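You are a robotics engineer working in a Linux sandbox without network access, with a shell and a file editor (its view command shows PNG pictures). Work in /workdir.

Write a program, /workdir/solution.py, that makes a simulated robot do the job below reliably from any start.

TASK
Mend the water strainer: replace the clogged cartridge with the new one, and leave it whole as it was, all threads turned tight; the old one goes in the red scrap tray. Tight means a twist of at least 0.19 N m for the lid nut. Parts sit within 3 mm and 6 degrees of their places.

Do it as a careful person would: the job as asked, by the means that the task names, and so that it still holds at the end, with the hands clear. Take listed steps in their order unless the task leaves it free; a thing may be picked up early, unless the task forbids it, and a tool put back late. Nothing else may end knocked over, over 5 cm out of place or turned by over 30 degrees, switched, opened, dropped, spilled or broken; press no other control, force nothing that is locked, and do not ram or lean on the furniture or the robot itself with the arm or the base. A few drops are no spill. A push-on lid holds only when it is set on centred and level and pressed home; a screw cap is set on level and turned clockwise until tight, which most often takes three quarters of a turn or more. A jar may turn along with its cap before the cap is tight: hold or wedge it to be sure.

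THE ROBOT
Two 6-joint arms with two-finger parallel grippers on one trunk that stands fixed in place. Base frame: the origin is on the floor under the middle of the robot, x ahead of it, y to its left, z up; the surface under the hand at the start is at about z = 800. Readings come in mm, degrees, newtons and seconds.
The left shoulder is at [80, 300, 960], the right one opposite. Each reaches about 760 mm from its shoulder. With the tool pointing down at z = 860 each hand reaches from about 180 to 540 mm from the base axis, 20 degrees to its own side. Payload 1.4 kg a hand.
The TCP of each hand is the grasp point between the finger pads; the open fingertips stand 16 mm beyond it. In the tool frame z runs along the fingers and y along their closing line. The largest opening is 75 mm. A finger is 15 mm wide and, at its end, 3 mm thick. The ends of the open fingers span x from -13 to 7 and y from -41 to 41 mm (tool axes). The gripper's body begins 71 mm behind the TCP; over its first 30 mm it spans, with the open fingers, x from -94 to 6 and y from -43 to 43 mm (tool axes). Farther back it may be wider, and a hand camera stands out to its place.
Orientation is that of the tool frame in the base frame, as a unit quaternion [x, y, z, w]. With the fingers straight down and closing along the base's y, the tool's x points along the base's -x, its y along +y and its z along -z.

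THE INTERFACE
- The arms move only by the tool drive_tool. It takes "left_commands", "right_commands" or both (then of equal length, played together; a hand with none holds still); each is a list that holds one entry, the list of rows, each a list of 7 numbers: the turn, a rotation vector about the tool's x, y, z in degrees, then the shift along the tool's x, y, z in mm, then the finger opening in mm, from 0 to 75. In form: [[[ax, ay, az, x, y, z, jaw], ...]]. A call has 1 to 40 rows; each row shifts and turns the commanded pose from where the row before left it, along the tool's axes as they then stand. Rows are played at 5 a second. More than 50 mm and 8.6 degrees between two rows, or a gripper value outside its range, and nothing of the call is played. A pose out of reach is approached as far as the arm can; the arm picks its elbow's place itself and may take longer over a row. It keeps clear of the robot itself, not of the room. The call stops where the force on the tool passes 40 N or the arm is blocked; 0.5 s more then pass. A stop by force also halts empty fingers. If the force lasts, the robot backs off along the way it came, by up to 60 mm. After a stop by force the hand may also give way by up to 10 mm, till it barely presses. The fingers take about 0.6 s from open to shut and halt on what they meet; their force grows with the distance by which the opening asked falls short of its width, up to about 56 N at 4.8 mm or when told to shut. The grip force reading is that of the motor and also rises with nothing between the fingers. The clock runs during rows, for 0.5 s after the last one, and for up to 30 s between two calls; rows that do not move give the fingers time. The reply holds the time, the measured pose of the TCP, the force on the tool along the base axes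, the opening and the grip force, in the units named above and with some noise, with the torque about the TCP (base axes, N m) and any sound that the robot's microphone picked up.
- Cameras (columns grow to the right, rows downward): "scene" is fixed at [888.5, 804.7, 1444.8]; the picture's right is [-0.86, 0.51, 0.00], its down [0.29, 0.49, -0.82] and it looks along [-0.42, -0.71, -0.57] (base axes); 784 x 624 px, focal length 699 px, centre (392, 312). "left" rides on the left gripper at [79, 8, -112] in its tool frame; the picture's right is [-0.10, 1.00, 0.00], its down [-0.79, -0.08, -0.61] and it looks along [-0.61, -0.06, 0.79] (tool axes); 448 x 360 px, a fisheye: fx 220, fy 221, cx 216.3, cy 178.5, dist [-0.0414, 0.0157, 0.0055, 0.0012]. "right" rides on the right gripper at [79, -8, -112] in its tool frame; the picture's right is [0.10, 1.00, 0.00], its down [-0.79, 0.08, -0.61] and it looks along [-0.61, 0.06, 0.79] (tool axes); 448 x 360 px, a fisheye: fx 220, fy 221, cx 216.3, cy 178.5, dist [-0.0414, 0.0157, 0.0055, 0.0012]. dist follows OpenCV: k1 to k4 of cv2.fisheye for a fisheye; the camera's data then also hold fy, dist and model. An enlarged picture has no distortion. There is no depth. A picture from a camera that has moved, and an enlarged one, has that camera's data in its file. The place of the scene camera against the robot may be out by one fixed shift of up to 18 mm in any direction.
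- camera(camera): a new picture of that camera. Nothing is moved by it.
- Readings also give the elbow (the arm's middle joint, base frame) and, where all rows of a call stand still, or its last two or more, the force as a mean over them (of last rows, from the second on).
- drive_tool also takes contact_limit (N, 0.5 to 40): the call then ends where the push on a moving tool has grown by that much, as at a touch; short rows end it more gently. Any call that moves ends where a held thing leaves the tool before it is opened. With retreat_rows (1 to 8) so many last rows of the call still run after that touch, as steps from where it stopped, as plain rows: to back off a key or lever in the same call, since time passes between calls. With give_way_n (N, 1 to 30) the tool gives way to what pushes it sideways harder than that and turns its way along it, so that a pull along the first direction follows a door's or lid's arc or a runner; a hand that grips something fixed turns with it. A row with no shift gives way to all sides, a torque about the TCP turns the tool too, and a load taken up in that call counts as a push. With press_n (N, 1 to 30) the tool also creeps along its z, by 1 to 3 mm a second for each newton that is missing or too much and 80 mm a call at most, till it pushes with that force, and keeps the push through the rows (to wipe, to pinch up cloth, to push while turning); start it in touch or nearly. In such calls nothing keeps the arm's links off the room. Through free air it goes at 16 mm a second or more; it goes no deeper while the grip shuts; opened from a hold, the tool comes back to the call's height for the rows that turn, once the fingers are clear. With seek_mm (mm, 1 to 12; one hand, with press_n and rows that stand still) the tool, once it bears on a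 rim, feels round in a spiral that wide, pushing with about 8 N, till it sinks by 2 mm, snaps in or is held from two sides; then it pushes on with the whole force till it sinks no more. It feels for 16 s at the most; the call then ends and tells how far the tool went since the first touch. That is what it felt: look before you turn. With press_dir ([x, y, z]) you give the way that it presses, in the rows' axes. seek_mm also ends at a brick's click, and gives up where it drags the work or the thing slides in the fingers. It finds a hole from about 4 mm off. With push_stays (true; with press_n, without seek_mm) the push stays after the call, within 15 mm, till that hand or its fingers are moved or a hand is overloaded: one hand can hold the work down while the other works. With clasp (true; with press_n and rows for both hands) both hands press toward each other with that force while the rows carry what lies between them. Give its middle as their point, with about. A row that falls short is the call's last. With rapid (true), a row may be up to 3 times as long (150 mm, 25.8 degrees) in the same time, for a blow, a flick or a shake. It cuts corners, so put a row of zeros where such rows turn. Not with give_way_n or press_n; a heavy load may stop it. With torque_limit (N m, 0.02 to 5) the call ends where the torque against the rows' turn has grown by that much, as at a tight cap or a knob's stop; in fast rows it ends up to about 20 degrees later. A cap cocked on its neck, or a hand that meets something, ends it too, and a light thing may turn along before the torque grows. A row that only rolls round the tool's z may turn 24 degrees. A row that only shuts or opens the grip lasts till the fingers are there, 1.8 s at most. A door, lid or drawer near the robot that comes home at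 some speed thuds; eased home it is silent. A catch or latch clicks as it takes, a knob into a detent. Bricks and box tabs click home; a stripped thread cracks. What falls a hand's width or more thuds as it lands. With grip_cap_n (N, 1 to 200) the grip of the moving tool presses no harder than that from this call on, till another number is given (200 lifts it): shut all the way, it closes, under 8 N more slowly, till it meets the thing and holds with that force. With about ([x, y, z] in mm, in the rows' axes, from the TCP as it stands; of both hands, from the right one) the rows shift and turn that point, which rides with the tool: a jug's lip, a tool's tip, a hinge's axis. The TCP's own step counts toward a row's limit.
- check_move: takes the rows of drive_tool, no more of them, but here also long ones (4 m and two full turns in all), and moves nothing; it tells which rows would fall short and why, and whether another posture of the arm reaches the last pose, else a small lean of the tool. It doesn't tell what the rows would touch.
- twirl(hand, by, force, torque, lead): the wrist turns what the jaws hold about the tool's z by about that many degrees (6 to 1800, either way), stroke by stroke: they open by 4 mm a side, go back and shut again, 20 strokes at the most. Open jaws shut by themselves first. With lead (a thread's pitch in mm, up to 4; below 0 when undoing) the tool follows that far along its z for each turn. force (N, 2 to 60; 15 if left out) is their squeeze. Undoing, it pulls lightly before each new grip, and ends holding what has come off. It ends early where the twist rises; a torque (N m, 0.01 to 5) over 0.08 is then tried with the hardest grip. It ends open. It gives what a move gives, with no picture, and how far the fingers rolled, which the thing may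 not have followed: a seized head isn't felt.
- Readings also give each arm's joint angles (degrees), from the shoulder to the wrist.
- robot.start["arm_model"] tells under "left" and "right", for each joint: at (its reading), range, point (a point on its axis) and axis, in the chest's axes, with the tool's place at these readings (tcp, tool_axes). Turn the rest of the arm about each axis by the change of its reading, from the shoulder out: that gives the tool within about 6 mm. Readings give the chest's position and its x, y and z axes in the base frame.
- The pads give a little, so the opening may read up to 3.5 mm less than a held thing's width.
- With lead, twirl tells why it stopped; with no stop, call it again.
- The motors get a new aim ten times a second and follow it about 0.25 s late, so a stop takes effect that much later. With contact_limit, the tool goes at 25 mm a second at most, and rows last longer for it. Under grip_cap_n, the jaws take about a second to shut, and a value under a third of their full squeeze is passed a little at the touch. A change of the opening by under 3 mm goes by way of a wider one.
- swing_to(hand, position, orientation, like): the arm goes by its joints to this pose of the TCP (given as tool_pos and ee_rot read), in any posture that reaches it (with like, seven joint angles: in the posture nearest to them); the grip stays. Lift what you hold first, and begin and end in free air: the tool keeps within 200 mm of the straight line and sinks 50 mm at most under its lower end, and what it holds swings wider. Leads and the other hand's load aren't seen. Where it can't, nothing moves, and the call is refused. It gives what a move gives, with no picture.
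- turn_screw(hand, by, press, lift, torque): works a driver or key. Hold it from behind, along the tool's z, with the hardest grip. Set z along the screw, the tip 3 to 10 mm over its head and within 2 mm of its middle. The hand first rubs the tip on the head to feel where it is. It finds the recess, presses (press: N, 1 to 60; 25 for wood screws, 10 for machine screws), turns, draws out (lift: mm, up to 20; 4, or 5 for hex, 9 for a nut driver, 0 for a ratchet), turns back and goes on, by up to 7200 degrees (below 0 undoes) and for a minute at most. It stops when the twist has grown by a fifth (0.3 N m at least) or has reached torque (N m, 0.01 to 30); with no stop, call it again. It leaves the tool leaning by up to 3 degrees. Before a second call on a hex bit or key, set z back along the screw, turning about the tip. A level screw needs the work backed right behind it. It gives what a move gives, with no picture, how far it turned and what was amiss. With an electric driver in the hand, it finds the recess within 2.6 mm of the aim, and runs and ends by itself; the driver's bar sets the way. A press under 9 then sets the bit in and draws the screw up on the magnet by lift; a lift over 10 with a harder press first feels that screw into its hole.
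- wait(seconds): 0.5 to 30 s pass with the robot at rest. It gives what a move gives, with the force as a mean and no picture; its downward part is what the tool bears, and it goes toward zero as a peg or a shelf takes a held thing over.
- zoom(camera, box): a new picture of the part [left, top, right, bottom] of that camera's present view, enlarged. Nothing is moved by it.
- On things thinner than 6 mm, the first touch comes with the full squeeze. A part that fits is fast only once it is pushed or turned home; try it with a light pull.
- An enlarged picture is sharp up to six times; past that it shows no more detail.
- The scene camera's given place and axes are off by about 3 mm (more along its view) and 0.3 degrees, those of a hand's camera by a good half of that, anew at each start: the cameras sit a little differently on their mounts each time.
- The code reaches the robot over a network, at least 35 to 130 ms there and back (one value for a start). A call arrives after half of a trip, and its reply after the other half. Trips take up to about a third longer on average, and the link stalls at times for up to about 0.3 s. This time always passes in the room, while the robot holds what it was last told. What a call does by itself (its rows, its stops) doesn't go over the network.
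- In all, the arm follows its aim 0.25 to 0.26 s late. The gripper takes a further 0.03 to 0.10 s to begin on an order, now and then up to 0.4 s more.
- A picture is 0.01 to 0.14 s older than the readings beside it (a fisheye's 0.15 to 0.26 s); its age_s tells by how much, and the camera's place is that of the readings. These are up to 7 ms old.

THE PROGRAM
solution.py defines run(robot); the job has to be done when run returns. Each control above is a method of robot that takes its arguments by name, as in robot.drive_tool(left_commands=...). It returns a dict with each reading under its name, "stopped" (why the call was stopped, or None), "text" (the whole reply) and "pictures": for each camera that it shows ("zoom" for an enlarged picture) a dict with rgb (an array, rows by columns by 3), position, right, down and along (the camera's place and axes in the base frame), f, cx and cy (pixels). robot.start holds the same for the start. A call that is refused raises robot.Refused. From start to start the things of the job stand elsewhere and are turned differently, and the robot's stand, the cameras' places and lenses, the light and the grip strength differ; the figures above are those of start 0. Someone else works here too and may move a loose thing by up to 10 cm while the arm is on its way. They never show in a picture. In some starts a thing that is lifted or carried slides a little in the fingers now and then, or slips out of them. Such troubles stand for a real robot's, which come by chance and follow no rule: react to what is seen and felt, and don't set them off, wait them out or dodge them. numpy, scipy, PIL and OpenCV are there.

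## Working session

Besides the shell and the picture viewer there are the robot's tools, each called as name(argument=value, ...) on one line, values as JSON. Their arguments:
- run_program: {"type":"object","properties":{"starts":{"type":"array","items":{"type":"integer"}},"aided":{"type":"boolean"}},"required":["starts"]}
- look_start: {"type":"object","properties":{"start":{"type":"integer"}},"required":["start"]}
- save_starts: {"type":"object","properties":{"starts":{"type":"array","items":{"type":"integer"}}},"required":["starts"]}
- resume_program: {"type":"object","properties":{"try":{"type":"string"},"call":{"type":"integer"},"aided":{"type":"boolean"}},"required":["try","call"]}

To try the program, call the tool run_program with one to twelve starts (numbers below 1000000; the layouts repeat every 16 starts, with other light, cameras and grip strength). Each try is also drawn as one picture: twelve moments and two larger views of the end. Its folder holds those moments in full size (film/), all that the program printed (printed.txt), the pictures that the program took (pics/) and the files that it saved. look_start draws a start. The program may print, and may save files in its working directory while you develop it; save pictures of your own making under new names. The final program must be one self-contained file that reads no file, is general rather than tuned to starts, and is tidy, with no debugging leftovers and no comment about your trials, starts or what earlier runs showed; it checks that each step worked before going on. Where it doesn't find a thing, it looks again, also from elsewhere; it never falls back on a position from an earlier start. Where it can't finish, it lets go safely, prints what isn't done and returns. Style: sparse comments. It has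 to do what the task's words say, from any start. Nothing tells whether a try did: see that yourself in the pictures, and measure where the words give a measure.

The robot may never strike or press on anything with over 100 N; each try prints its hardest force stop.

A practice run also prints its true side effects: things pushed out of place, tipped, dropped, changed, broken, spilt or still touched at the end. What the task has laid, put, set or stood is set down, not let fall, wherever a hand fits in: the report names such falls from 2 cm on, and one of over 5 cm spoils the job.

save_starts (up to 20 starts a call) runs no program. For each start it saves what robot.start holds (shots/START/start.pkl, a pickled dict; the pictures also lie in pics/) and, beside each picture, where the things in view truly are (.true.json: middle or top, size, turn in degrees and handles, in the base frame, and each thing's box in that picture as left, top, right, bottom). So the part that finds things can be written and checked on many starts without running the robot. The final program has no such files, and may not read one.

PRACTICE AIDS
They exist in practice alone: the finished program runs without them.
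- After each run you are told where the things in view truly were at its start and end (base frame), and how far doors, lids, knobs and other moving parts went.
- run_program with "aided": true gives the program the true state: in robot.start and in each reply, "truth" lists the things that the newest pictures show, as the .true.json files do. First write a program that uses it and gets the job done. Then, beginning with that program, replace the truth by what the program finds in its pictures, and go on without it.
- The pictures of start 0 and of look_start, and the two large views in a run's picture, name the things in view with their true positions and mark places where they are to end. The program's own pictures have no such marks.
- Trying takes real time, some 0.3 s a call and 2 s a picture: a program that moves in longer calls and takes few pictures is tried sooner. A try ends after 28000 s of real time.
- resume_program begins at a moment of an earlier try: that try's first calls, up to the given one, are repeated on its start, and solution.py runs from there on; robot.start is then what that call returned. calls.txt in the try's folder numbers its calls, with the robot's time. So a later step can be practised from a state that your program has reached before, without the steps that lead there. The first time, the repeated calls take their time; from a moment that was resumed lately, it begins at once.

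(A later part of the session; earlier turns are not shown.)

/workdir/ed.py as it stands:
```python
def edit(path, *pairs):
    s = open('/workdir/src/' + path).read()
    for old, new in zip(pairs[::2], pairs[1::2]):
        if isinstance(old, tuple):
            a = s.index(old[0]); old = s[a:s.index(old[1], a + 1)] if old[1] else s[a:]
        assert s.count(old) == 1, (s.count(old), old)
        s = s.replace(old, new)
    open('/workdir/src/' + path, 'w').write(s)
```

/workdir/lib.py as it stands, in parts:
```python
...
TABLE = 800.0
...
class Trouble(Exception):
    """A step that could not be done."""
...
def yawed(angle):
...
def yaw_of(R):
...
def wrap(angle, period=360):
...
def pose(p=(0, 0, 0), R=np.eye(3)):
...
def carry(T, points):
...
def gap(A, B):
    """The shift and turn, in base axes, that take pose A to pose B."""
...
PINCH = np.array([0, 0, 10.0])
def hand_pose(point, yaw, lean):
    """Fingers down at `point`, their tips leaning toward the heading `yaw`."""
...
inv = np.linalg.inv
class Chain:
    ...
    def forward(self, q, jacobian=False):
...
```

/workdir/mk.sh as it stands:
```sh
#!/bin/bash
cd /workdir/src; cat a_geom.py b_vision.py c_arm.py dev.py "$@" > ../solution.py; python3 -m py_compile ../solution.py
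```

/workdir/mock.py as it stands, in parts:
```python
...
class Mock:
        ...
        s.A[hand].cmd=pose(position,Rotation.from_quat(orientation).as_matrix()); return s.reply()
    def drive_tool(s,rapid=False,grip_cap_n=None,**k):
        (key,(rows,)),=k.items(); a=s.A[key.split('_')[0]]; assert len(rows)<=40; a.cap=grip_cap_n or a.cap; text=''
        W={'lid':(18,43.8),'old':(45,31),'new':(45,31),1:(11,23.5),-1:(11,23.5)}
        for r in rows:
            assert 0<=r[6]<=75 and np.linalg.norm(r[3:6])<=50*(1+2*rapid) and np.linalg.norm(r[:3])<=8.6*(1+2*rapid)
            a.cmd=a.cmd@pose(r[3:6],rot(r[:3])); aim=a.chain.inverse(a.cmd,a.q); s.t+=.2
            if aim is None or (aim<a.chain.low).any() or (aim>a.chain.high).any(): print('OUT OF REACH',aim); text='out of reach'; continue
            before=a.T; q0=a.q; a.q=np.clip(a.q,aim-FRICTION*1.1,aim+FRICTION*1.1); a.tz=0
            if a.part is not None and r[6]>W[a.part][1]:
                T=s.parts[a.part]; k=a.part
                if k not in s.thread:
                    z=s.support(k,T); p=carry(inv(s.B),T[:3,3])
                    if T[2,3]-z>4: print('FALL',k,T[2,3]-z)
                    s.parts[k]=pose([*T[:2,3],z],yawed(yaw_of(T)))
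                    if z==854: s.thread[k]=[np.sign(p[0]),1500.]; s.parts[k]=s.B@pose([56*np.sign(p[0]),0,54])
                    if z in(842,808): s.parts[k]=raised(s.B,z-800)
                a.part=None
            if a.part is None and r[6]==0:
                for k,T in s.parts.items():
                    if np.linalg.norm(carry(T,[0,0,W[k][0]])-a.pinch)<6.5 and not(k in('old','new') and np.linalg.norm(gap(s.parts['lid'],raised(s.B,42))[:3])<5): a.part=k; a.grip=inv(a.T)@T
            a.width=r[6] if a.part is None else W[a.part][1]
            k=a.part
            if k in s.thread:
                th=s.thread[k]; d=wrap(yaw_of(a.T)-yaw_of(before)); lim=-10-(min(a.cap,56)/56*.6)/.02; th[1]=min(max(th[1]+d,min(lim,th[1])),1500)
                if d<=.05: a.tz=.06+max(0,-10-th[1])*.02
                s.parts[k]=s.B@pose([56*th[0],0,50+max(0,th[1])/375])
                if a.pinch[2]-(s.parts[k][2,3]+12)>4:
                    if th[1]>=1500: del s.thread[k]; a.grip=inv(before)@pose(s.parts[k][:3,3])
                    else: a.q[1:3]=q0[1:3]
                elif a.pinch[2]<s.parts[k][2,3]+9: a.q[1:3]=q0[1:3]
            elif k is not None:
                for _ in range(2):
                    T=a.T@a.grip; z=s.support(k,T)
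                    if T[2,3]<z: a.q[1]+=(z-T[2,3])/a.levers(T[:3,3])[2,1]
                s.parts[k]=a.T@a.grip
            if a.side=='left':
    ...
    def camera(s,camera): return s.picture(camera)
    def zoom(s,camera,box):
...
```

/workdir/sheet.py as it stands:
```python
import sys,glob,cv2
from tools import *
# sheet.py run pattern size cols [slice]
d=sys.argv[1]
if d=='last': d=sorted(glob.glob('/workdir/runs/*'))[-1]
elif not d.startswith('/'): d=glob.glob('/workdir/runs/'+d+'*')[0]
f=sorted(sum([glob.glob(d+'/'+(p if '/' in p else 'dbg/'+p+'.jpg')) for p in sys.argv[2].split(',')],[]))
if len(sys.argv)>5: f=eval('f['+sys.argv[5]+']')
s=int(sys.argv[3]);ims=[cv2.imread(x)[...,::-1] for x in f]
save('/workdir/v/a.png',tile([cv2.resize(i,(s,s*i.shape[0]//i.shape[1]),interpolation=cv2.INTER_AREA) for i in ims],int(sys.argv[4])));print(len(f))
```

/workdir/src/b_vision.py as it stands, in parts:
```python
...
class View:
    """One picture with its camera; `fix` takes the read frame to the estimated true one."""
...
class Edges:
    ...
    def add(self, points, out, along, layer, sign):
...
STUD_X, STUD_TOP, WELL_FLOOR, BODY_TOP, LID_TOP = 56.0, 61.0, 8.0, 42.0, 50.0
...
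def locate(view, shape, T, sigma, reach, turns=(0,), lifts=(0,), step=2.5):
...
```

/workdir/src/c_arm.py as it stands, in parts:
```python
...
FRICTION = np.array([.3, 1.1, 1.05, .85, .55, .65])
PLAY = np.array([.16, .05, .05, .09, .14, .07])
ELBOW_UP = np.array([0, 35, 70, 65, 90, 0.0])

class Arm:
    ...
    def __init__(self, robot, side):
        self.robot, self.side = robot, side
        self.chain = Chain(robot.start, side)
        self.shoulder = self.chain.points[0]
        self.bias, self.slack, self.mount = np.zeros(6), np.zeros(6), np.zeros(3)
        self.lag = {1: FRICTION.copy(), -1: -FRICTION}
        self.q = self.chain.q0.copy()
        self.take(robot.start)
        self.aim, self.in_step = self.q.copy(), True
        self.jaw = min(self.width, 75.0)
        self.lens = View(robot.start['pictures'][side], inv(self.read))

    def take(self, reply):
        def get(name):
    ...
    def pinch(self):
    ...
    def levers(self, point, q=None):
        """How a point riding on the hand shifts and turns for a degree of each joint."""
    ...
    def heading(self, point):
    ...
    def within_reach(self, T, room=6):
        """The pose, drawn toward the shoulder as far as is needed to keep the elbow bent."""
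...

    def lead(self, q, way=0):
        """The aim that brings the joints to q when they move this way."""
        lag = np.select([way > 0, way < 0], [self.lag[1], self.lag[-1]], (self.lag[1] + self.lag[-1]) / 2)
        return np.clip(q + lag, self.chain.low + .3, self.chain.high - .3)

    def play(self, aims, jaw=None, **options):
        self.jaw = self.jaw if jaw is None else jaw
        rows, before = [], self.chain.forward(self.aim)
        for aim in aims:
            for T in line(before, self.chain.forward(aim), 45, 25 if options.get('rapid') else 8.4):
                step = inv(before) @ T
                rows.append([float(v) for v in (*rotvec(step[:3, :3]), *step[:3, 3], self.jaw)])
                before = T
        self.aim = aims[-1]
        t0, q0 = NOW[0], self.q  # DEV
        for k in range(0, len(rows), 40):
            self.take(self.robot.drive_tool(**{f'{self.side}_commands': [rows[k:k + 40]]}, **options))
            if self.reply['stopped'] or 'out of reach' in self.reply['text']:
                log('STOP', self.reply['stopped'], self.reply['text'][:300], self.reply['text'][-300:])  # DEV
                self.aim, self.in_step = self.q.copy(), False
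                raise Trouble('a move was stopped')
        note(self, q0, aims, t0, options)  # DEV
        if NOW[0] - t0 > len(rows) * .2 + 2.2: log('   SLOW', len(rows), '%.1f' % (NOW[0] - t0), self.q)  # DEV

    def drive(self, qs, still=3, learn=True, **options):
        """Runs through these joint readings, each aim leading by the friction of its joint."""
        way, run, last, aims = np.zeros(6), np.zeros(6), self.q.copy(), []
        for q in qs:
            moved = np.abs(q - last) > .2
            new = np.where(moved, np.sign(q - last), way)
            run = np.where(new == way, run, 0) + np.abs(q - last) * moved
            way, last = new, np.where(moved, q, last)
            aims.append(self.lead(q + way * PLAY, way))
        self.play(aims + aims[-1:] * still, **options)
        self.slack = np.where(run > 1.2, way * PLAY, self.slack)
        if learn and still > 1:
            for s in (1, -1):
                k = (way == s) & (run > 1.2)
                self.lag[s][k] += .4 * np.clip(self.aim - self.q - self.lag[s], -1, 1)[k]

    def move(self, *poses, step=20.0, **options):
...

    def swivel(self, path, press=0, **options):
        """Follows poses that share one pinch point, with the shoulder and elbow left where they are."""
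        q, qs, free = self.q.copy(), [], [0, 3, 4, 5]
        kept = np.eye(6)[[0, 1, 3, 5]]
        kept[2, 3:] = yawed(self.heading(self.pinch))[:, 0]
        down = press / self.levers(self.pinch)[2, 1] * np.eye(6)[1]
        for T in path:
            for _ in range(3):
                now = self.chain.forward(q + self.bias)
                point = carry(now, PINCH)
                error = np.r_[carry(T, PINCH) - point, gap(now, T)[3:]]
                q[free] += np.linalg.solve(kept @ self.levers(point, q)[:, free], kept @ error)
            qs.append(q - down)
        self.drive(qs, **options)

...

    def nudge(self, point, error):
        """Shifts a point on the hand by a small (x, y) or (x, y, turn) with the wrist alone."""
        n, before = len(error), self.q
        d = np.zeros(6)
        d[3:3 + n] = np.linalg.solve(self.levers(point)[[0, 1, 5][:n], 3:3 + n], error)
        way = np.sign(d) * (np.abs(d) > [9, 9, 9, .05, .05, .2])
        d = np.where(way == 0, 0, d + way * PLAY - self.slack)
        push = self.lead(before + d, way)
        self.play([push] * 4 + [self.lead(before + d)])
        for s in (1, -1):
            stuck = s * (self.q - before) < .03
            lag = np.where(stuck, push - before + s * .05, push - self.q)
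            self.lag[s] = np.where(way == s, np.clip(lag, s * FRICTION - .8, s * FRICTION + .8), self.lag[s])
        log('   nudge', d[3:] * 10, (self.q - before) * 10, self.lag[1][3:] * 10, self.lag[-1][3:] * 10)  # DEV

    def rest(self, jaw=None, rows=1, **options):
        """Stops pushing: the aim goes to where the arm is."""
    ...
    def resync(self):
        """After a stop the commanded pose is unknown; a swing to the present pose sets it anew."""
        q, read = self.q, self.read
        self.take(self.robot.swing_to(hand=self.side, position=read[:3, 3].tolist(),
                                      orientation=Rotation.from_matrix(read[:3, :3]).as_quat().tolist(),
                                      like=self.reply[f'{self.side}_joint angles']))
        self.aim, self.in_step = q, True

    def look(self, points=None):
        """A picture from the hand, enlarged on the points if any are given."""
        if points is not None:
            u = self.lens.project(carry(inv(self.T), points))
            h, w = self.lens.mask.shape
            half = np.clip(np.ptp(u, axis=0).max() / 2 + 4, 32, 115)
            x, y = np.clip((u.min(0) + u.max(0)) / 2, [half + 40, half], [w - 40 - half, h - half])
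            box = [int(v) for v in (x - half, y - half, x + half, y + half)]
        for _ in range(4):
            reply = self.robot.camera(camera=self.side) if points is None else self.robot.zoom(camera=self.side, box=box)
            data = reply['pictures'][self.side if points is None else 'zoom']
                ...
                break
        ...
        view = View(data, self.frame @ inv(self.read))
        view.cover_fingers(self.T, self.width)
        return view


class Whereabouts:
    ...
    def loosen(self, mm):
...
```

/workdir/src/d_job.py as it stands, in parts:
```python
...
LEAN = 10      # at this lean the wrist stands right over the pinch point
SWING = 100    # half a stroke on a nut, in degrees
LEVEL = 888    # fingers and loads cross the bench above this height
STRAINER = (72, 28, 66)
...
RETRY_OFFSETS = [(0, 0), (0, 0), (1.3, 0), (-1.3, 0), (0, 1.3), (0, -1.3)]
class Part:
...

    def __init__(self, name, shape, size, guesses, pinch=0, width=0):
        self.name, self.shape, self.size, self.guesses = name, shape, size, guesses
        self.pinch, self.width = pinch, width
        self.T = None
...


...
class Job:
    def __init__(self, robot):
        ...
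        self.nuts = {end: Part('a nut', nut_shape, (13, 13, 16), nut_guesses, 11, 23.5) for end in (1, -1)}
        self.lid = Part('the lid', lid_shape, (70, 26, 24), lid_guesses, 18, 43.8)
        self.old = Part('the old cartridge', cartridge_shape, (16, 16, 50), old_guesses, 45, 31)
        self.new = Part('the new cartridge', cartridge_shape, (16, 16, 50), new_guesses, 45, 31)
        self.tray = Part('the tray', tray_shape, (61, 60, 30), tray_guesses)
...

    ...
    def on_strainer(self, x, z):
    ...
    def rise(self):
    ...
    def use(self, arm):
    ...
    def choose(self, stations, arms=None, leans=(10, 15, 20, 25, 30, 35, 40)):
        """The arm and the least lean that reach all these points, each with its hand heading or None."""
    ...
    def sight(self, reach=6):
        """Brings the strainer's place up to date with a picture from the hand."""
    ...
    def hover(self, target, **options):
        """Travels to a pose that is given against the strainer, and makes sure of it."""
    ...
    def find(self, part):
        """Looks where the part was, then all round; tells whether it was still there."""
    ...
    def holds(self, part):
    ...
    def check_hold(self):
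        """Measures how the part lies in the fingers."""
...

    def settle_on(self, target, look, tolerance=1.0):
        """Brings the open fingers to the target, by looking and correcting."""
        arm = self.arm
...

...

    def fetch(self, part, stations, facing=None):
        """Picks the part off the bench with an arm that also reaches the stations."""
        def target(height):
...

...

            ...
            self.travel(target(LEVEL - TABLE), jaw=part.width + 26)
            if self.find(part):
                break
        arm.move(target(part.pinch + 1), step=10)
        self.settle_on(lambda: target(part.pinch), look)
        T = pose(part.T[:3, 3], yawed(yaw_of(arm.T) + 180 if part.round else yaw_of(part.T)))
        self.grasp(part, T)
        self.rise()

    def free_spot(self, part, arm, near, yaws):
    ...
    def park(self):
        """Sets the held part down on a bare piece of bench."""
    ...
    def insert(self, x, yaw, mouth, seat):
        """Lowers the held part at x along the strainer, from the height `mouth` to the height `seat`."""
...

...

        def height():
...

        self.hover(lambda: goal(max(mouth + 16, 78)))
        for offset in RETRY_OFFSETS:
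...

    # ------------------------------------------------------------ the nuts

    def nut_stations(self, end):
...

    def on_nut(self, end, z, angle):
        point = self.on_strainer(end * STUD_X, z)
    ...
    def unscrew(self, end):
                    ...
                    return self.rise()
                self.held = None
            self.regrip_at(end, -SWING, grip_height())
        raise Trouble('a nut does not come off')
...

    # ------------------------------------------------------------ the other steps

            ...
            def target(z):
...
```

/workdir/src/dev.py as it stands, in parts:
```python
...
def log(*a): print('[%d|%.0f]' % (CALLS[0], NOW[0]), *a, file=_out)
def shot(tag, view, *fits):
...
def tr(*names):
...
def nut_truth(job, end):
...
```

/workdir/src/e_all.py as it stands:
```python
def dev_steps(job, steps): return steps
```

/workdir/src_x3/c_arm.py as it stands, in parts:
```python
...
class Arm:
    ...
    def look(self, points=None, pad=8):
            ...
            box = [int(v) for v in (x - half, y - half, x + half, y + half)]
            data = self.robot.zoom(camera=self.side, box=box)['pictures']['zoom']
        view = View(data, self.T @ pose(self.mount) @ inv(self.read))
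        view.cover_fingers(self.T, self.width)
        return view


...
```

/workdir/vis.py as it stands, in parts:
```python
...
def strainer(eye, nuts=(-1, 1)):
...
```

```bash
cd /workdir && awk -F'[][|]' '$2>646 && $2<975' runs/014_start12/out.txt | awk '/MOVING/{m=$0; sub(/.*\] \[/,"[",m); next} /sight/{next} {print substr($0,1,105), m}' | cut -c1-160 | head -70
```

```text
[651|670] seek 0.82 [473.8  17.9 798.4] -123.12653770673863 1.6219338758533424 ner body [470, 17, 830] y- 
[652|675]    SLOW 13 5.5 [27.6 59.4 33.3 76.2 89.6  0. ] 
[682|701]    settle [ 2.1 -0.6  2.9] [ 29.3  59.2  39.6  82.8  79.8 -96.8]
[691|708]    settle [ 0.8 -0.2  0.6] [ 29.4  59.   39.5  82.8  79.8 -96.9]
[693|716] stroke 200 23.5 [  0.5   0.4 -61.4] [-2.6 -0.8 -2.6] [27. 18. -4.] [501, 64, 859] y76 t0 [ 29.4  59.   39.5  82.8  79.8 -96.9]
[703|725]    back [ 1.  -1.4  3. ] [ 29.5  59.   39.9  82.7  79.6 -96.9]
[705|733] stroke 399 23.7 [  0.6   0.9 -59.4] [ 0.7 -1.6 -0.4] [25. 32. -6.] [501, 64, 859] y-85 t0 [ 29.5  59.   39.9  82.7  79.6 -96.9]
[715|743]    back [ 1.2 -1.   2.7] [ 29.5  59.2  39.5  83.   79.3 -97.1]
[717|751] stroke 598 23.7 [ -0.    0.4 -60.9] [ 2.3 -3.4  0.1] [35. 27. -4.] [501, 64, 860] y115 t0 [ 29.5  59.2  39.5  83.   79.3 -97.1]
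[727|761]    back [ 0.9 -1.1 -1.1] [ 29.5  58.9  38.9  83.5  79.5 -96.9]
[729|768] stroke 798 23.5 [ -0.    1.  -65.4] [-1.7 -0.5  0.1] [28. 25. -6.] [501, 64, 860] y-45 t0 [ 29.5  58.9  38.9  83.5  79.5 -96.9]
[739|778]    back [-1.4  1.  -3.7] [ 29.5  59.3  37.5  83.9  79.4 -96.7]
[747|783]    settle [-1.5  0.9 -3.5] [ 29.5  59.2  37.8  83.7  79.3 -96.8]
[756|789]    settle [-1.6  1.  -2.6] [ 29.3  59.4  37.7  83.7  79.4 -96.8]
[765|796]    settle [-1.7  0.6 -1.5] [ 29.2  59.7  37.3  83.9  79.4 -96.8]
[766|798]    nudge [ 4.5 -2.4  0. ] [-0.  -0.2 -4.5  6.3 -0.3 -0.2] [0.5 6.4 5.8] [-7.6 -9.3 -2.5] [ 29.2  59.7  37.3  83.9  79.4 -96.8]
[774|802]    settle [-0.8  0.2 -3.5] [ 29.1  59.6  37.   84.3  79.3 -96.9]
[783|809]    settle [-1.1 -0.1 -2. ] [ 29.1  59.9  36.8  84.5  79.3 -96.8]
[785|817] stroke 997 23.6 [ -0.1   1.5 -66.7] [ 1.2 -2.7  0.8] [  5. -20.  -4.] [501, 63, 861] y154 t0 [ 29.1  59.9  36.8  84.5  79.3 -96.8]
[795|827]    back [-4.3  2.2 -8.4] [ 29.3  61.2  32.5  86.8  79.  -96.7]
[803|832]    settle [-3.7  2.7 -8.7] [ 29.4  61.3  32.5  86.9  79.  -96.6]
[812|839]    settle [-4.2  3.2 -2.2] [ 29.3  62.5  31.7  87.1  79.1 -96.6]
[813|841]    nudge [11.7  3.9  0. ] [-0.4  1.7 -3.   7.1  3.8  0.1] [0.5 6.5 5.8] [-7.6 -8.3 -2.6] [ 29.3  62.5  31.7  87.1  79.1 -96.6]
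[821|845]    settle [-2.5  0.8 -2.2] [ 29.2  62.6  31.5  87.7  79.5 -96.6]
[822|848]    nudge [ 6.  -4.6  0. ] [-0.7 -1.4  4.2 -1.7 -3.6 -0.4] [0.5 6.5 5.8] [-7.6 -9.4 -2.6] [ 29.2  62.6  31.5  87.7  79.5 -96.6]
[830|852]    settle [-2.   1.2 -1.8] [ 29.1  62.6  31.5  87.8  79.1 -96.6]
[831|854]    nudge [5.3 0.  0. ] [ 0.1  0.4 -1.   0.6 -0.   0.1] [0.5 6.5 5.8] [-7.6 -9.4 -2.6] [ 29.1  62.6  31.5  87.8  79.1 -96.6]
[839|858]    settle [-2.2  1.3 -2.1] [ 29.1  62.8  31.   88.1  79.1 -96.6]
[841|866] stroke 1196 23.5 [ -0.9   1.3 -67.4] [-3.2  0.4  0.6] [-22. -40.  -4.] [502, 63, 861] y-6 t1 [ 29.1  62.8  31.   88.1  79.1 -96.6]
[851|876]    back [-8.9  4.9 -1.9] [ 29.4  64.5  27.5  88.6  79.1 -96.7]
[859|881]    settle [-8.6  5.  -2. ] [ 29.4  64.7  27.2  88.7  79.1 -96.8]
[860|883]    nudge [22.3  0.   0. ] [-2.4  0.5 -1.2 -0.7  0.3  0.3] [0.5 6.5 5.8] [-7.6 -8.5 -2.1] [ 29.4  64.7  27.2  88.7  79.1 -96.8]
[868|888]    settle [-8.9  5.4 -2.1] [ 29.2  64.8  27.   88.7  79.1 -96.7]
[869|890]    nudge [23.2  3.4  0. ] [-0.4 -2.5  4.8 -3.   1.   0.7] [0.5 9.  5.8] [-7.6 -8.5 -2.1] [ 29.2  64.8  27.   88.7  79.1 -96.7]
[877|894]    settle [-8.5  5.5 -2.1] [ 29.1  64.5  27.5  88.4  79.2 -96.7]
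[878|896]    nudge [24.5  3.3  0. ] [-0.5 -1.7 -0.3  1.5  0.9 -0.5] [ 0.5 11.3  5.8] [-7.6 -8.5 -2.1] [ 29.1  64.5  27.5  88.4  79.2 -96.7]
[886|901]    settle [-9.   5.1 -5.7] [ 29.1  64.8  26.3  89.3  79.3 -96.7]
[895|907]    settle [-9.1  4.5 -0.2] [ 29.1  65.5  26.1  89.2  79.3 -96.7]
[897|915] stroke 1394 23.6 [ -0.5   3.  -65.8] [ 0.4 -1.1  3.3] [-21. -27.  -3.] [502, 63, 862] y-167 t1 [ 29.1  65.5  26.1  89.2  79.3 -96.7]
[907|925]    back [-8.   5.1  9.4] [ 29.3  65.9  27.2  88.3  78.7 -96.8]
[915|930]    settle [-7.8  5.3  9.5] [ 29.4  65.4  28.3  87.7  78.7 -96.8]
[924|937]    settle [-8.3  5.4  6.8] [ 29.1  66.   26.4  88.9  78.7 -96.9]
[933|944]    settle [-8.1  5.4  3.5] [ 29.   65.2  27.3  88.5  78.7 -96.7]
[942|951]    settle [-8.3  4.9  2.9] [ 28.9  65.2  27.1  88.6  78.7 -96.8]
[951|957]    settle [-8.6  4.9 -1.3] [ 28.9  65.4  25.7  89.6  78.8 -96.8]
[953|965] stroke 1594 23.5 [-17.2   2.1 -67.5] [ 2.4 -1.2  0.8] [-3.  9. -5.] [520, 64, 863] y32 t1 [ 28.9  65.4  25.7  89.6  78.8 -96.8]
[963|975]    back [-17.4   8.8   2.2] [ 29.4  66.1  25.2  87.7  79.4 -96.6]
[971|980]    settle [-17.1   9.3   2.2] [ 29.4  66.7  24.   88.4  79.3 -96.6]
[971|980] TROUBLE the part is not between the fingers settle_on:1025 < regrip_at:1222 < unscrew:1265 < ta [ 29.4  66.7  24.   88.4  79.3 -96.6]
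```

```bash
cd /workdir && ls runs/014_start0/dbg | grep -E 'old|tray|_833_|_898_|_1461_' | grep jpg; python3 sheet.py 014_start0 '*old,*tray,*_833_*,*_898_*,*_1461_*,*_1848_*' 400 3
```

```text
089_709_old.jpg
091_723_tray.jpg
105_833_s.jpg
131_898_s.jpg
216_1461_s.jpg
6
```

View /workdir/v/a.png

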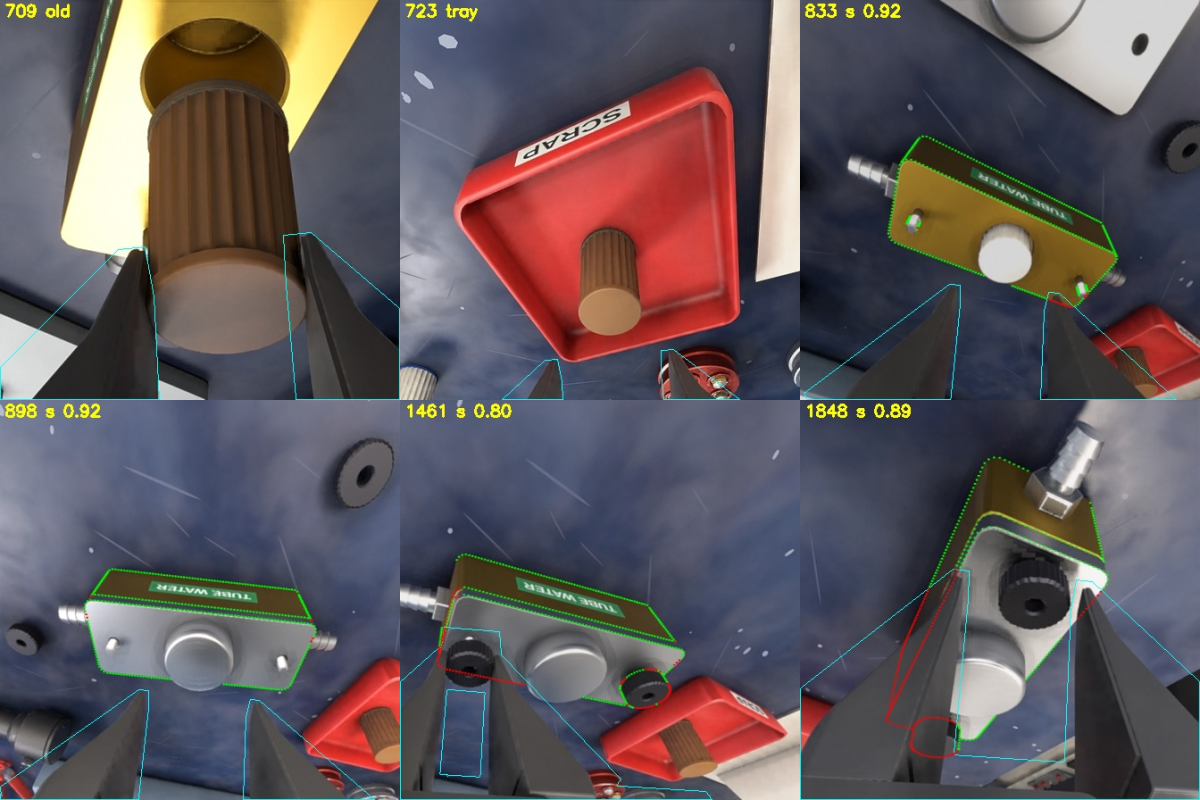

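```bash
cd /workdir && cp -r src src_v14 && python3 - <<'E'
from ed import edit
edit('c_arm.py',
"        self.aim, self.in_step = self.q.copy(), True\n        self.jaw",
"        self.aim, self.anchor, self.in_step = self.q.copy(), self.q.copy(), True\n        self.sag, self.sightings = 0, []\n        self.jaw",
"        self.lens = View(robot.start['pictures'][side], inv(self.read))\n",
"        self.lens = View(robot.start['pictures'][side], inv(self.read))\n        self.camera_error(robot.start['pictures'][side])\n",
("    def lead(self, q, way=0):", "    def play("), '''    def lead(self, q, way=np.zeros(6)):
        """The aim that brings the joints to q when they move this way; an idle shoulder and elbow keep their place."""
        lag = np.select([way > 0, way < 0], [self.lag[1], self.lag[-1]], (self.lag[1] + self.lag[-1]) / 2)
        aim = np.where(HEAVY & (way == 0), self.anchor, q) + lag + self.droop(q)
        return np.clip(aim, self.chain.low + .3, self.chain.high - .3)

    def droop(self, q):
        return self.sag * self.levers(carry(self.chain.forward(q + self.bias), PINCH), q)[2] if self.sag else 0

''',
"ELBOW_UP = np", "HEAVY = np.array([0, 1, 1, 0, 0, 0], bool)\nELBOW_UP = np",
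"                self.aim, self.in_step = self.q.copy(), False\n", "                self.aim, self.anchor, self.in_step = self.q.copy(), self.q.copy(), False\n",
"        self.slack = np.where(run > 1.2, way * PLAY, self.slack)\n", "        self.anchor = np.where(way == 0, self.anchor, self.q)\n        self.slack = np.where(run > 1.2, way * PLAY, self.slack)\n",
"np.clip(self.aim - self.q - self.lag[s], -1, 1)[k]", "np.clip(self.aim - self.q - self.droop(self.q) - self.lag[s], -.8, .8)[k]",
"self.lag[s][k] += .4 *", "self.lag[s][k] += .3 *",
("    def swivel(", "    def nudge("), '''    def swivel(self, path, press=0, draw=0, **options):
        """Turns the hand about a pinch point with the wrist; the shoulder may press, or draw up toward the end."""
        q, qs, free = self.q.copy(), [], [0, 3, 4, 5]
        kept = np.eye(6)[[0, 1, 3, 5]]
        kept[2, 3:] = yawed(self.heading(self.pinch))[:, 0]
        up = np.eye(6)[1] / self.levers(self.pinch)[2, 1]
        for k, T in enumerate(path):
            q += up * draw / 8 * (k >= len(path) - 8)
            for _ in range(3):
                now = self.chain.forward(q + self.bias)
                point = carry(now, PINCH)
                error = np.r_[carry(T, PINCH) - point, gap(now, T)[3:]]
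                q[free] += np.linalg.solve(kept @ self.levers(point, q)[:, free], kept @ error)
            qs.append(q - up * press)
        self.drive(qs, **options)

    def dip(self, depth, tries=4):
        """Lowers the hand on a known arc by the shoulder alone, pushing a little harder while it falls short."""
        down = -np.eye(6)[1] / self.levers(self.pinch)[2, 1]
        goal, way = self.pinch[2] - depth, np.sign(depth)
        for k in range(tries):
            left = self.pinch[2] - goal + way * 2 * k
            self.drive([self.q + down * left * f for f in np.linspace(0, 1, int(abs(left) / 3) + 2)[1:]], learn=False)
            if way * (self.pinch[2] - goal) < 1.8:
                return

''',
"            lag = np.where(stuck, push - before + s * .05, push - self.q)\n            self.lag[s] = np.where(way == s, np.clip(lag, s * FRICTION - .8, s * FRICTION + .8), self.lag[s])\n",
"            change = np.where(stuck, s * .25, .4 * (before + d - self.q))\n            self.lag[s] = np.clip(self.lag[s] + change * (way == s), s * FRICTION - .8, s * FRICTION + .8)\n",
"s * (self.q - before) < .03", "s * (self.q - before) < np.minimum(.2, .4 * np.abs(d))",
"        self.aim, self.in_step = q, True\n", "        self.aim, self.anchor, self.in_step = q, self.q.copy(), True\n",
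("        for _ in range(4):\n            reply", "        view.cover_fingers"), '''            data = self.robot.zoom(camera=self.side, box=box)['pictures']['zoom']
        else:
            data = self.robot.camera(camera=self.side)['pictures'][self.side]
        view = View(data, self.frame @ inv(self.read) @ pose(-self.camera_error(data)))
''',
"    def look(self, points=None):", '''    def camera_error(self, data):
        """The part of the camera's given place that does not ride with the hand, fitted over all its pictures."""
        self.sightings.append(np.c_[np.eye(3), self.read[:3, :3], data['position'] - self.read[:3, 3]])
        rows = np.vstack(self.sightings)
        weights = np.ones(len(rows))
        for _ in range(3):
            A = np.vstack([rows * weights[:, None], .2 * np.eye(3, 7)])
            x = np.linalg.lstsq(A[:, :6], A[:, 6], rcond=None)[0]
            weights = 1 / np.hypot(1, (rows[:, :6] @ x - rows[:, 6]) / .4)
        if np.abs(rows[-3:, :6] @ x - rows[-3:, 6]).max() > .7: log('   MOVING', rows[-3:, :6] @ x - rows[-3:, 6], x)  # DEV
        return x[:3]

    def look(self, points=None):''')

edit('d_job.py',
"SWING = 100    # half a stroke on a nut, in degrees\n", "SWING = 95     # half a stroke on a nut, in degrees\nTHREAD = 1440  # degrees from home to free\n",
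"pinch=0, width=0):", "pinch=0, width=0, sag=0):",
"self.pinch, self.width = pinch, width", "self.pinch, self.width, self.sag = pinch, width, sag",
"18, 43.8)", "18, 43.6, .13)", "old_guesses, 45, 31)", "old_guesses, 45, 30.6)", "new_guesses, 45, 31)", "new_guesses, 45, 30.4)",
("    def settle_on(", "    def fetch("), '''    def settle_on(self, target, look, tolerance=1.6):
        """Brings the open fingers to the target, by looking and correcting."""
        arm = self.arm

        def error():
            return carry(target(), PINCH) - arm.pinch

        for k in range(6):
            look()
            log('   settle', error())  # DEV
            if np.abs(error()).max() > 14:
                break
            if np.linalg.norm(error()[:2]) < tolerance + .3 * k and abs(error()[2]) < 2.6 + .3 * k:
                return
            if abs(error()[2]) > 2.6:
                arm.dip(-error()[2])
            if np.linalg.norm(error()[:2]) > tolerance:
                arm.nudge(arm.pinch, error()[:2])
        raise Trouble('the fingers do not get round the part')

    def take_up(self, part, T):
        self.held, self.grip, part.T = part, inv(self.arm.frame) @ T, None
        self.arm.sag = part.sag

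    def grasp(self, part, T):
        self.arm.rest(0, 2)
        log('grasp', part.name, self.arm.width, self.arm.force)  # DEV
        if not self.holds(part):
            raise Trouble('the fingers missed ' + part.name)
        self.take_up(part, T)

    def release(self):
        part, self.held, self.arm.sag = self.held, None, 0
        self.arm.rest(part.width + 18, 2)

''',
'''            if self.find(part):
                break
        arm.move(target(part.pinch + 1), step=10)
''', '''            if self.find(part):
                arm.move(target(part.size[2] + 20), step=12)
                if self.find(part):
                    break
        else:
            raise Trouble(part.name + ' is not where it was')
        arm.move(target(part.pinch + 1), step=8)
''',
("        self.hover(lambda: goal(max(mouth + 16, 78)))", "    # ------------------------------------------------------------ the nuts"), '''        self.hover(lambda: goal(max(mouth + 20, 78)))
        for offset in RETRY_OFFSETS:
            self.check_hold()
            arm.move(goal(mouth + 8), step=8)
            for k in range(12):
                self.sight()
                above = height() - mouth
                arc = arm.levers(foot())[:3, 1]
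                error = self.on_strainer(x, 0)[:2] + offset - foot()[:2] + arc[:2] / arc[2] * (above + 1)
                if not part.round:
                    error = np.r_[error, wrap(yaw() - yaw_of(arm.frame @ self.grip))]
                log('   servo', '%.1f' % above, error)  # DEV
                if not 1.5 < above < 13:
                    arm.dip(above - 7)
                elif np.linalg.norm(error) > .6 + .08 * k:
                    arm.nudge(foot(), error)
                else:
                    break
            arm.dip(height() - max(seat, mouth - 9), 3)
            self.sight()
            log('dipped', '%.1f' % (height() - mouth), foot() - self.on_strainer(x, 0), arm.force, tr(part.name[-3:], 'nuts'))  # DEV
            if height() < mouth - 4:
                if height() > seat + 2:
                    arm.move(goal(seat - 3), step=5)
                    self.sight()
                log('lowered', '%.1f' % (height() - seat), foot() - self.on_strainer(x, 0), arm.force, tr(part.name[-3:], 'nuts'))  # DEV
                if height() > seat + 2:
                    arm.dip(height() - seat + 4, 2)
                    self.sight()
                    log('pressed', '%.1f' % (height() - seat), foot() - self.on_strainer(x, 0), arm.force)  # DEV
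                if height() < seat + 3:
                    return self.release()
            arm.move(goal(mouth + 20), step=6)
            self.sight()
        raise Trouble(part.name + ' does not go in')

''',
("    def on_nut(", "    # ------------------------------------------------------------ the other steps"), '''    def on_nut(self, end, angle, z=None):
        point = self.on_strainer(end * STUD_X, z or LID_TOP + 11.5 + np.clip(self.turned[end], 0, THREAD) / 360)
        return hand_pose(point, self.arm.heading(point) + angle, LEAN)

    def hand_angle(self):
        return wrap(yaw_of(self.arm.T) + 180 - self.arm.heading(self.arm.pinch))

    def roll(self, end, to, per=8, **options):
        """Turns the hand about the stud to this angle from the arm's heading."""
        start = self.hand_angle()
        angles = np.linspace(start, to, int(abs(to - start) / per) + 2)[1:]
        self.arm.swivel([self.on_nut(end, angle) for angle in angles], **options)

    def nut_foot(self, end):
        """The height at which a nut sits on this stud, or None if none is seen there."""
        view = self.sight()
        T = pose(self.on_strainer(end * STUD_X, LID_TOP + 2))
        fit = locate(view, nut_shape, T, (.7, .7, 4, 1, 1, .1), 1, lifts=(-2, 0, 2), step=1)
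        shot('foot', view, fit); log('   foot %.2f' % fit.score, fit.T[:3, 3] - self.on_strainer(end * STUD_X, 0), '%.0f' % self.turned[end])  # DEV
        return fit.T[2, 3] - TABLE if fit.score > .5 else None

    def straddle(self, end, start):
        """Puts the open fingers round a nut, after trying the stroke out above it."""
        arm = self.arm
        self.hover(lambda: self.on_nut(end, 0, 84), jaw=44)
        for angle in (-start, 0, start):
            self.roll(end, angle, 16, rapid=True, still=4)
            self.nut_foot(end)
        arm.move(arm.within_reach(self.on_nut(end, start), 4), jaw=41, step=8)
        self.settle_on(lambda: self.on_nut(end, start), self.sight)

    def regrip(self, end, start):
        self.arm.rest(41)
        self.strainer.loosen(.3)
        self.roll(end, start, 16, rapid=True, still=4)
        self.settle_on(lambda: self.on_nut(end, start), self.sight, 2.2)

    def grip_nut(self, end):
        self.arm.rest(0)
        if not self.holds(self.nuts[end]):
            raise Trouble('the fingers missed a nut')

    def stroke(self, end, to, **options):
        start = self.hand_angle()
        try:
            self.roll(end, to, learn=False, still=1, **options)
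        finally:
            self.turned[end] += self.hand_angle() - start
        log('stroke %.0f' % self.turned[end], self.arm.width, self.on_strainer(end * STUD_X, 0) - self.arm.pinch, self.arm.force, self.arm.torque * 100, nut_truth(self, end))  # DEV
        if not self.holds(self.nuts[end]):
            raise Trouble('the fingers slipped off a nut')

    def take_off_nut(self, end):
        if end in self.home | self.loose:
            self.use(self.choose(self.nut_stations(end), leans=[LEAN])[0])
            self.unscrew(end)
        if self.held:
            self.park()

    def unscrew(self, end):
        arm = self.arm
        self.straddle(end, -SWING)
        self.home.discard(end)
        self.loose.add(end)
        for _ in range(14):
            self.grip_nut(end)
            if self.turned[end] + 2 * SWING < THREAD + 40:
                self.stroke(end, SWING)
            else:
                T = pose(self.on_strainer(end * STUD_X, 53.6), yawed(yaw_of(arm.T) + 180))
                before, grip = arm.pinch[2], inv(arm.frame) @ T
                self.stroke(end, SWING, draw=20)
                log('drawn', arm.pinch[2] - before, arm.force)  # DEV
                if arm.pinch[2] < before + 14:
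                    arm.dip(arm.pinch[2] - before - 26, 2)
                log('lift', arm.pinch[2] - before, arm.force)  # DEV
                if arm.pinch[2] > before + 7:
                    self.loose.discard(end)
                    self.take_up(self.nuts[end], arm.frame @ grip)
                    return self.rise()
            self.regrip(end, -SWING)
        raise Trouble('a nut does not come off')

    def screw_on(self, end):
        if end not in self.loose:
            if not self.held:
                self.fetch(self.nuts[end], self.nut_stations(end))
            self.insert(end * STUD_X, lambda: self.arm.heading(self.on_strainer(end * STUD_X, 0)), STUD_TOP, 54)
            self.loose.add(end)
            self.turned[end] = THREAD
        self.straddle(end, SWING)
        self.grip_nut(end)
        idle = [.06]
        while self.turned[end] > 45:
            if self.hand_angle() < 0:
                self.regrip(end, SWING)
                self.grip_nut(end)
            to = max(-SWING, self.hand_angle() - self.turned[end] + 35)
            try:
                self.stroke(end, to, press=4 * (self.turned[end] > THREAD - 500), torque_limit=.3)
            except Trouble:
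                self.turned[end] = 0
                raise
            idle.append(self.arm.torque[2])
        self.tighten(end, np.median(idle))

    def tighten(self, end, idle):
        """Turns on in small steps till the twist is well over what the task asks."""
        arm, angle, firm = self.arm, self.hand_angle(), 0
        for _ in range(150):
            twist = arm.torque[2] - idle
            firm = firm + 1 if twist > TIGHT + .05 else 0
            if firm > 5 or firm > 1 and twist > TIGHT + .14:
                break
            if angle < -SWING:
                self.regrip(end, SWING)
                self.grip_nut(end)
                angle = self.hand_angle()
            angle -= np.clip((TIGHT + .16 - twist) / .03, 2.5, 12)
            self.stroke(end, angle)
        else:
            raise Trouble('a nut does not come tight')
        arm.rest(44, 2)
        self.turned[end] = 0
        self.rise()
        foot = self.nut_foot(end)
        if foot is not None and foot > LID_TOP + 2.5:
            raise Trouble('a nut is not down on the lid')
        self.loose.discard(end)
        self.home.add(end)

''',
"LEVEL = 888 ", "TIGHT = .19    # N m\nLEVEL = 888 ",
"            self.held = None\n        if not self.held:", "            self.held, arm.sag = None, 0\n        if not self.held:")
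E
./mk.sh d_job.py e_all.py; sed -i 's/def drive_tool(s,rapid=False,grip_cap_n=None,\*\*k)/def drive_tool(s,rapid=False,grip_cap_n=None,torque_limit=None,**k)/; s/s.thread\[k\]=\[np.sign(p\[0\]),1500.\]/s.thread[k]=[np.sign(p[0]),1440.]/; s/min(lim,th\[1\])),1500)/min(lim,th[1])),1440)/; s/th\[1\]>=1500/th[1]>=1440/; s/th\[1\])\/375/th[1])\/360/' mock.py; (timeout 400 python3 mock.py 9 & timeout 400 python3 mock.py 12; wait); grep -h TROUBLE /tmp/mock/{9,12}/out.txt | head
```

```text
12 t 637 calls 395 leaflet 99 {-1: [np.float64(-1.0), np.float64(-28.410160836043218)], 1: [np.float64(1.0), np.float64(-28.57641322613162)]} {'lid': [0.0, -0.0, 42.0], 'old': [15.0, -1.0, 4.0], 'new': [0.0, -0.0, 8.0], 1: [56.0, -0.0, 50.0], -1: [-56.0, 0.0, 50.0]} troubles 0
9 t 642 calls 420 leaflet 18 {-1: [np.float64(-1.0), np.float64(-28.423511571388246)], 1: [np.float64(1.0), np.float64(-28.50915006957254)]} {'lid': [0.0, 0.0, 42.0], 'old': [10.0, 1.0, 4.0], 'new': [0.0, 0.0, 8.0], 1: [56.0, 0.0, 50.0], -1: [-56.0, 0.0, 50.0]} troubles 0
```

run_program(starts=[1,2,3,4,5,6,8,9,10,11,12,13], aided=true)

```text
start 1: the program ran to its end; ended at 833 s after 489 calls; force stops 0; side effects: none; picture: runs/016_start1/film.png
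truly, at the start (base frame, mm): strainer body middle [436.0, -58.0, 830.0], turned -61.0 degrees; new cartridge middle [543.0, -94.0, 825.0], turned 14.0 degrees; strainer lid middle [436.0, -58.0, 854.0], turned -61.0 degrees; lid nut middle [409.0, -9.0, 858.0], turned -61.0 degrees; lid nut middle [463.0, -108.0, 858.0], turned -61.0 degrees; red scrap tray top [511.0, 146.0, 804.0], turned -94.0 degrees; strainer leaflet middle [465.0, 450.0, 933.0], turned -85.0 degrees; spares board middle [463.0, -309.0, 810.0], turned -94.0 degrees; scrap tray middle [511.0, 146.0, 815.0], turned -94.0 degrees; tool head middle [655.0, -254.0, 825.0], turned 147.0 degrees; silver sample puck middle [670.0, 300.0, 812.0], turned -90.0 degrees; red sample puck middle [660.0, 190.0, 812.0], turned -90.0 degrees; table top drawer middle [486.0, 425.0, 646.0], slid to 0.0 (shut 0.0, open 340.0)
truly, at the end (base frame, mm): strainer body middle [435.0, -59.0, 830.0], turned -61.0 degrees; new cartridge middle [435.0, -59.0, 833.0], turned 23.0 degrees; strainer lid middle [435.0, -58.0, 854.0], turned -61.0 degrees; lid nut middle [408.0, -9.0, 858.0], turned -100.0 degrees; lid nut middle [462.0, -108.0, 858.0], turned -97.0 degrees; clogged cartridge middle [512.0, 136.0, 829.0], turned -26.0 degrees; red scrap tray top [511.0, 146.0, 804.0], turned -94.0 degrees; spares board middle [463.0, -309.0, 810.0], turned -94.0 degrees; strainer leaflet middle [465.0, 450.0, 933.0], turned -85.0 degrees; scrap tray middle [511.0, 146.0, 815.0], turned -94.0 degrees; left shutter lamp middle [652.0, -473.0, 885.0], turned -90.0 degrees; x-ray lamp middle [613.0, -550.0, 885.0], turned -90.0 degrees; tool head middle [655.0, -254.0, 825.0], turned 147.0 degrees
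truly, parts that move: table top drawer slides from 0 (shut) to 340 (open) mm: 0 at the start, 0 to 0 on the way, 0 at the end; right shutter button slides from 0 (shut) to 3 (open) mm: -0 at the start, -0 to -0 on the way, -0 at the end; scan button slides from 0 (shut) to 3 (open) mm: -0 at the start, -0 to -0 on the way, -0 at the end; cold stream switch turns from 0 (shut) to 90 (open) degrees: 90 at the start, 90 to 90 on the way, 90 at the end; voltage dial turns from 0 (shut) to 270 (open) degrees: 270 at the start, 270 to 270 on the way, 270 at the end; left shutter button slides from 0 (shut) to 3 (open) mm: -0 at the start, -0 to -0 on the way, -0 at the end; x-ray off button slides from 0 (shut) to 3 (open) mm: -0 at the start, -0 to -0 on the way, -0 at the end; left mirror knob turns from -150 (shut) to 150 (open) degrees: 0 at the start, 0 to 0 on the way, 0 at the end

start 2: the program ran to its end; ended at 792 s after 441 calls; force stops 0; side effects: none; picture: runs/016_start2/film.png
truly, at the start (base frame, mm): strainer body middle [441.0, -23.0, 830.0], turned -125.0 degrees; new cartridge middle [297.0, 33.0, 825.0], turned 166.0 degrees; strainer lid middle [441.0, -23.0, 854.0], turned -125.0 degrees; lid nut middle [474.0, 23.0, 858.0], turned -125.0 degrees; lid nut middle [409.0, -68.0, 858.0], turned -125.0 degrees; red scrap tray top [405.0, 155.0, 804.0], turned -90.0 degrees; spares board middle [366.0, -258.0, 810.0], turned -73.0 degrees; green sample pin middle [570.0, 279.0, 831.0], turned -90.0 degrees; silver sample puck middle [570.0, 300.0, 812.0], turned -90.0 degrees; yellow sample pin middle [590.0, 294.0, 831.0], turned -90.0 degrees; yellow sample pin middle [548.0, 207.0, 831.0], turned -90.0 degrees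; green sample pin middle [572.0, 207.0, 831.0], turned -90.0 degrees; white sample pin middle [540.0, 184.0, 831.0], turned -90.0 degrees; red sample puck middle [560.0, 190.0, 812.0], turned -90.0 degrees; blue sample pin middle [580.0, 184.0, 831.0], turned -90.0 degrees; red sample pin middle [560.0, 169.0, 831.0], turned -90.0 degrees
truly, at the end (base frame, mm): strainer body middle [441.0, -23.0, 830.0], turned -125.0 degrees; new cartridge middle [441.0, -23.0, 833.0], turned 147.0 degrees; strainer lid middle [441.0, -23.0, 854.0], turned -125.0 degrees; lid nut middle [474.0, 23.0, 858.0], turned -161.0 degrees; lid nut middle [409.0, -68.0, 858.0], turned -164.0 degrees; clogged cartridge middle [398.0, 148.0, 829.0], turned -96.0 degrees; red scrap tray top [405.0, 155.0, 804.0], turned -90.0 degrees; strainer leaflet middle [358.0, 446.0, 933.0], turned -94.0 degrees; spares board middle [366.0, -258.0, 810.0], turned -73.0 degrees; scrap tray middle [405.0, 155.0, 815.0], turned -90.0 degrees; left shutter lamp middle [552.0, -473.0, 885.0], turned -90.0 degrees; x-ray lamp middle [514.0, -550.0, 885.0], turned -90.0 degrees; tool head middle [555.0, -254.0, 825.0], turned 147.0 degrees; white sample pin middle [540.0, 184.0, 831.0], turned -90.0 degrees; yellow sample pin middle [548.0, 207.0, 831.0], turned -90.0 degrees; green sample pin middle [570.0, 279.0, 831.0], turned -90.0 degrees
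truly, parts that move: right shutter button slides from 0 (shut) to 3 (open) mm: -0 at the start, -0 to -0 on the way, -0 at the end; left shutter button slides from 0 (shut) to 3 (open) mm: -0 at the start, -0 to -0 on the way, -0 at the end; scan button slides from 0 (shut) to 3 (open) mm: -0 at the start, -0 to -0 on the way, -0 at the end; x-ray off button slides from 0 (shut) to 3 (open) mm: -0 at the start, -0 to -0 on the way, -0 at the end

start 3: the program crashed; ended at 469 s after 248 calls; force stops 0; side effects: none; picture: runs/016_start3/film.png
truly, at the start (base frame, mm): strainer body middle [450.0, -50.0, 830.0], turned -91.0 degrees; new cartridge middle [526.0, -233.0, 825.0], turned -114.0 degrees; strainer lid middle [450.0, -50.0, 854.0], turned -91.0 degrees; lid nut middle [451.0, 6.0, 858.0], turned -91.0 degrees; lid nut middle [448.0, -106.0, 858.0], turned -91.0 degrees; red scrap tray top [435.0, 131.0, 804.0], turned -89.0 degrees; strainer leaflet middle [401.0, 443.0, 933.0], turned -89.0 degrees; spares board middle [395.0, -315.0, 810.0], turned -90.0 degrees; scrap tray middle [435.0, 131.0, 815.0], turned -89.0 degrees; yellow sample pin middle [598.0, 207.0, 831.0], turned -90.0 degrees; white sample pin middle [590.0, 183.0, 831.0], turned -90.0 degrees; green sample pin middle [620.0, 279.0, 831.0], turned -90.0 degrees; silver sample puck middle [620.0, 300.0, 812.0], turned -90.0 degrees; green sample pin middle [622.0, 207.0, 831.0], turned -90.0 degrees; red sample pin middle [610.0, 169.0, 831.0], turned -90.0 degrees; red sample puck middle [610.0, 190.0, 812.0], turned -90.0 degrees
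truly, at the end (base frame, mm): strainer body middle [450.0, -50.0, 830.0], turned -91.0 degrees; new cartridge middle [449.0, -51.0, 833.0], turned -91.0 degrees; strainer lid middle [352.0, -55.0, 812.0], turned -94.0 degrees; lid nut middle [341.0, 68.0, 808.0], turned -114.0 degrees; lid nut middle [366.0, -160.0, 808.0], turned -111.0 degrees; clogged cartridge middle [436.0, 120.0, 829.0], turned -63.0 degrees; red scrap tray top [435.0, 131.0, 804.0], turned -89.0 degrees; scrap tray middle [435.0, 131.0, 815.0], turned -89.0 degrees; strainer leaflet middle [401.0, 443.0, 933.0], turned -89.0 degrees; spares board middle [395.0, -315.0, 810.0], turned -90.0 degrees; tool head middle [605.0, -254.0, 825.0], turned 147.0 degrees; white sample pin middle [590.0, 183.0, 831.0], turned -90.0 degrees; red sample pin middle [610.0, 169.0, 831.0], turned -90.0 degrees; yellow sample pin middle [598.0, 207.0, 831.0], turned -90.0 degrees; red sample puck middle [610.0, 190.0, 812.0], turned -90.0 degrees; blue sample pin middle [630.0, 183.0, 831.0], turned -90.0 degrees
truly, parts that move: table top drawer slides from 0 (shut) to 340 (open) mm: 0 at the start, 0 to 0 on the way, 0 at the end; right shutter button slides from 0 (shut) to 3 (open) mm: -0 at the start, -0 to -0 on the way, -0 at the end; left shutter button slides from 0 (shut) to 3 (open) mm: -0 at the start, -0 to -0 on the way, -0 at the end; scan button slides from 0 (shut) to 3 (open) mm: -0 at the start, -0 to -0 on the way, -0 at the end; voltage dial turns from 0 (shut) to 270 (open) degrees: 270 at the start, 270 to 270 on the way, 270 at the end; left mirror knob turns from -150 (shut) to 150 (open) degrees: 0 at the start, 0 to 0 on the way, 0 at the end
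Traceback (most recent call last):
  File "solution.py", line 1472, in run
    step()
    ~~~~^^
  File "solution.py", line 1439, in fit_lid
    self.fetch(self.lid, [(self.on_strainer(0, z), None) for z in (60, 96)],
    ~~~~~~~~~~^^^^^^^^^^^^^^^^^^^^^^^^^^^^^^^^^^^^^^^^^^^^^^^^^^^^^^^^^^^^^^
  File "solution.py", line 1095, in fetch
    self.find(part)
    ~~~~~~~~~^^^^^^
  File "solution.py", line 1018, in find
    if not any(self.spot(part, overview) for overview in self.overviews()):
           ~~~^^^^^^^^^^^^^^^^^^^^^^^^^^^^^^^^^^^^^^^^^^^^^^^^^^^^^^^^^^^^
  File "solution.py", line 1018, in <genexpr>
    if not any(self.spot(part, overview) for overview in self.overviews()):
               ~~~~~~~~~^^^^^^^^^^^^^^^^
  File "solution.py", line 1000, in spot
    for T in part.guesses(overview, part.T)[:4]:
             ~~~~~~~~~~~~^^^^^^^^^^^^^^^^^^
  File "solution.py", line 488, in lid_guesses
    return candidates(view, lid_shape, pose([*last[:2, 3], TABLE], yawed(yaw_of(last))), 125, range(-90, 90, 12), step=5)
                                              ~~~~^^^^^^^
TypeError: 'NoneType' object is not subscriptable

start 4: the program ran to its end; ended at 863 s after 476 calls; force stops 0; side effects: none; picture: runs/016_start4/film.png
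truly, at the start (base frame, mm): strainer body middle [462.0, -107.0, 830.0], turned -99.0 degrees; new cartridge middle [312.0, -47.0, 825.0], turned -160.0 degrees; strainer lid middle [462.0, -107.0, 854.0], turned -99.0 degrees; lid nut middle [470.0, -52.0, 858.0], turned -99.0 degrees; lid nut middle [453.0, -162.0, 858.0], turned -99.0 degrees; red scrap tray top [371.0, 102.0, 804.0], turned -97.0 degrees; strainer leaflet middle [361.0, 402.0, 933.0], turned -96.0 degrees; spares board middle [392.0, -352.0, 810.0], turned -89.0 degrees; scrap tray middle [371.0, 102.0, 815.0], turned -97.0 degrees; tool head middle [555.0, -304.0, 825.0], turned 147.0 degrees; green sample pin middle [570.0, 229.0, 831.0], turned -90.0 degrees; silver sample puck middle [570.0, 250.0, 812.0], turned -90.0 degrees; yellow sample pin middle [548.0, 157.0, 831.0], turned -90.0 degrees; white sample pin middle [540.0, 133.0, 831.0], turned -90.0 degrees; yellow sample pin middle [590.0, 243.0, 831.0], turned -90.0 degrees; green sample pin middle [572.0, 157.0, 831.0], turned -90.0 degrees
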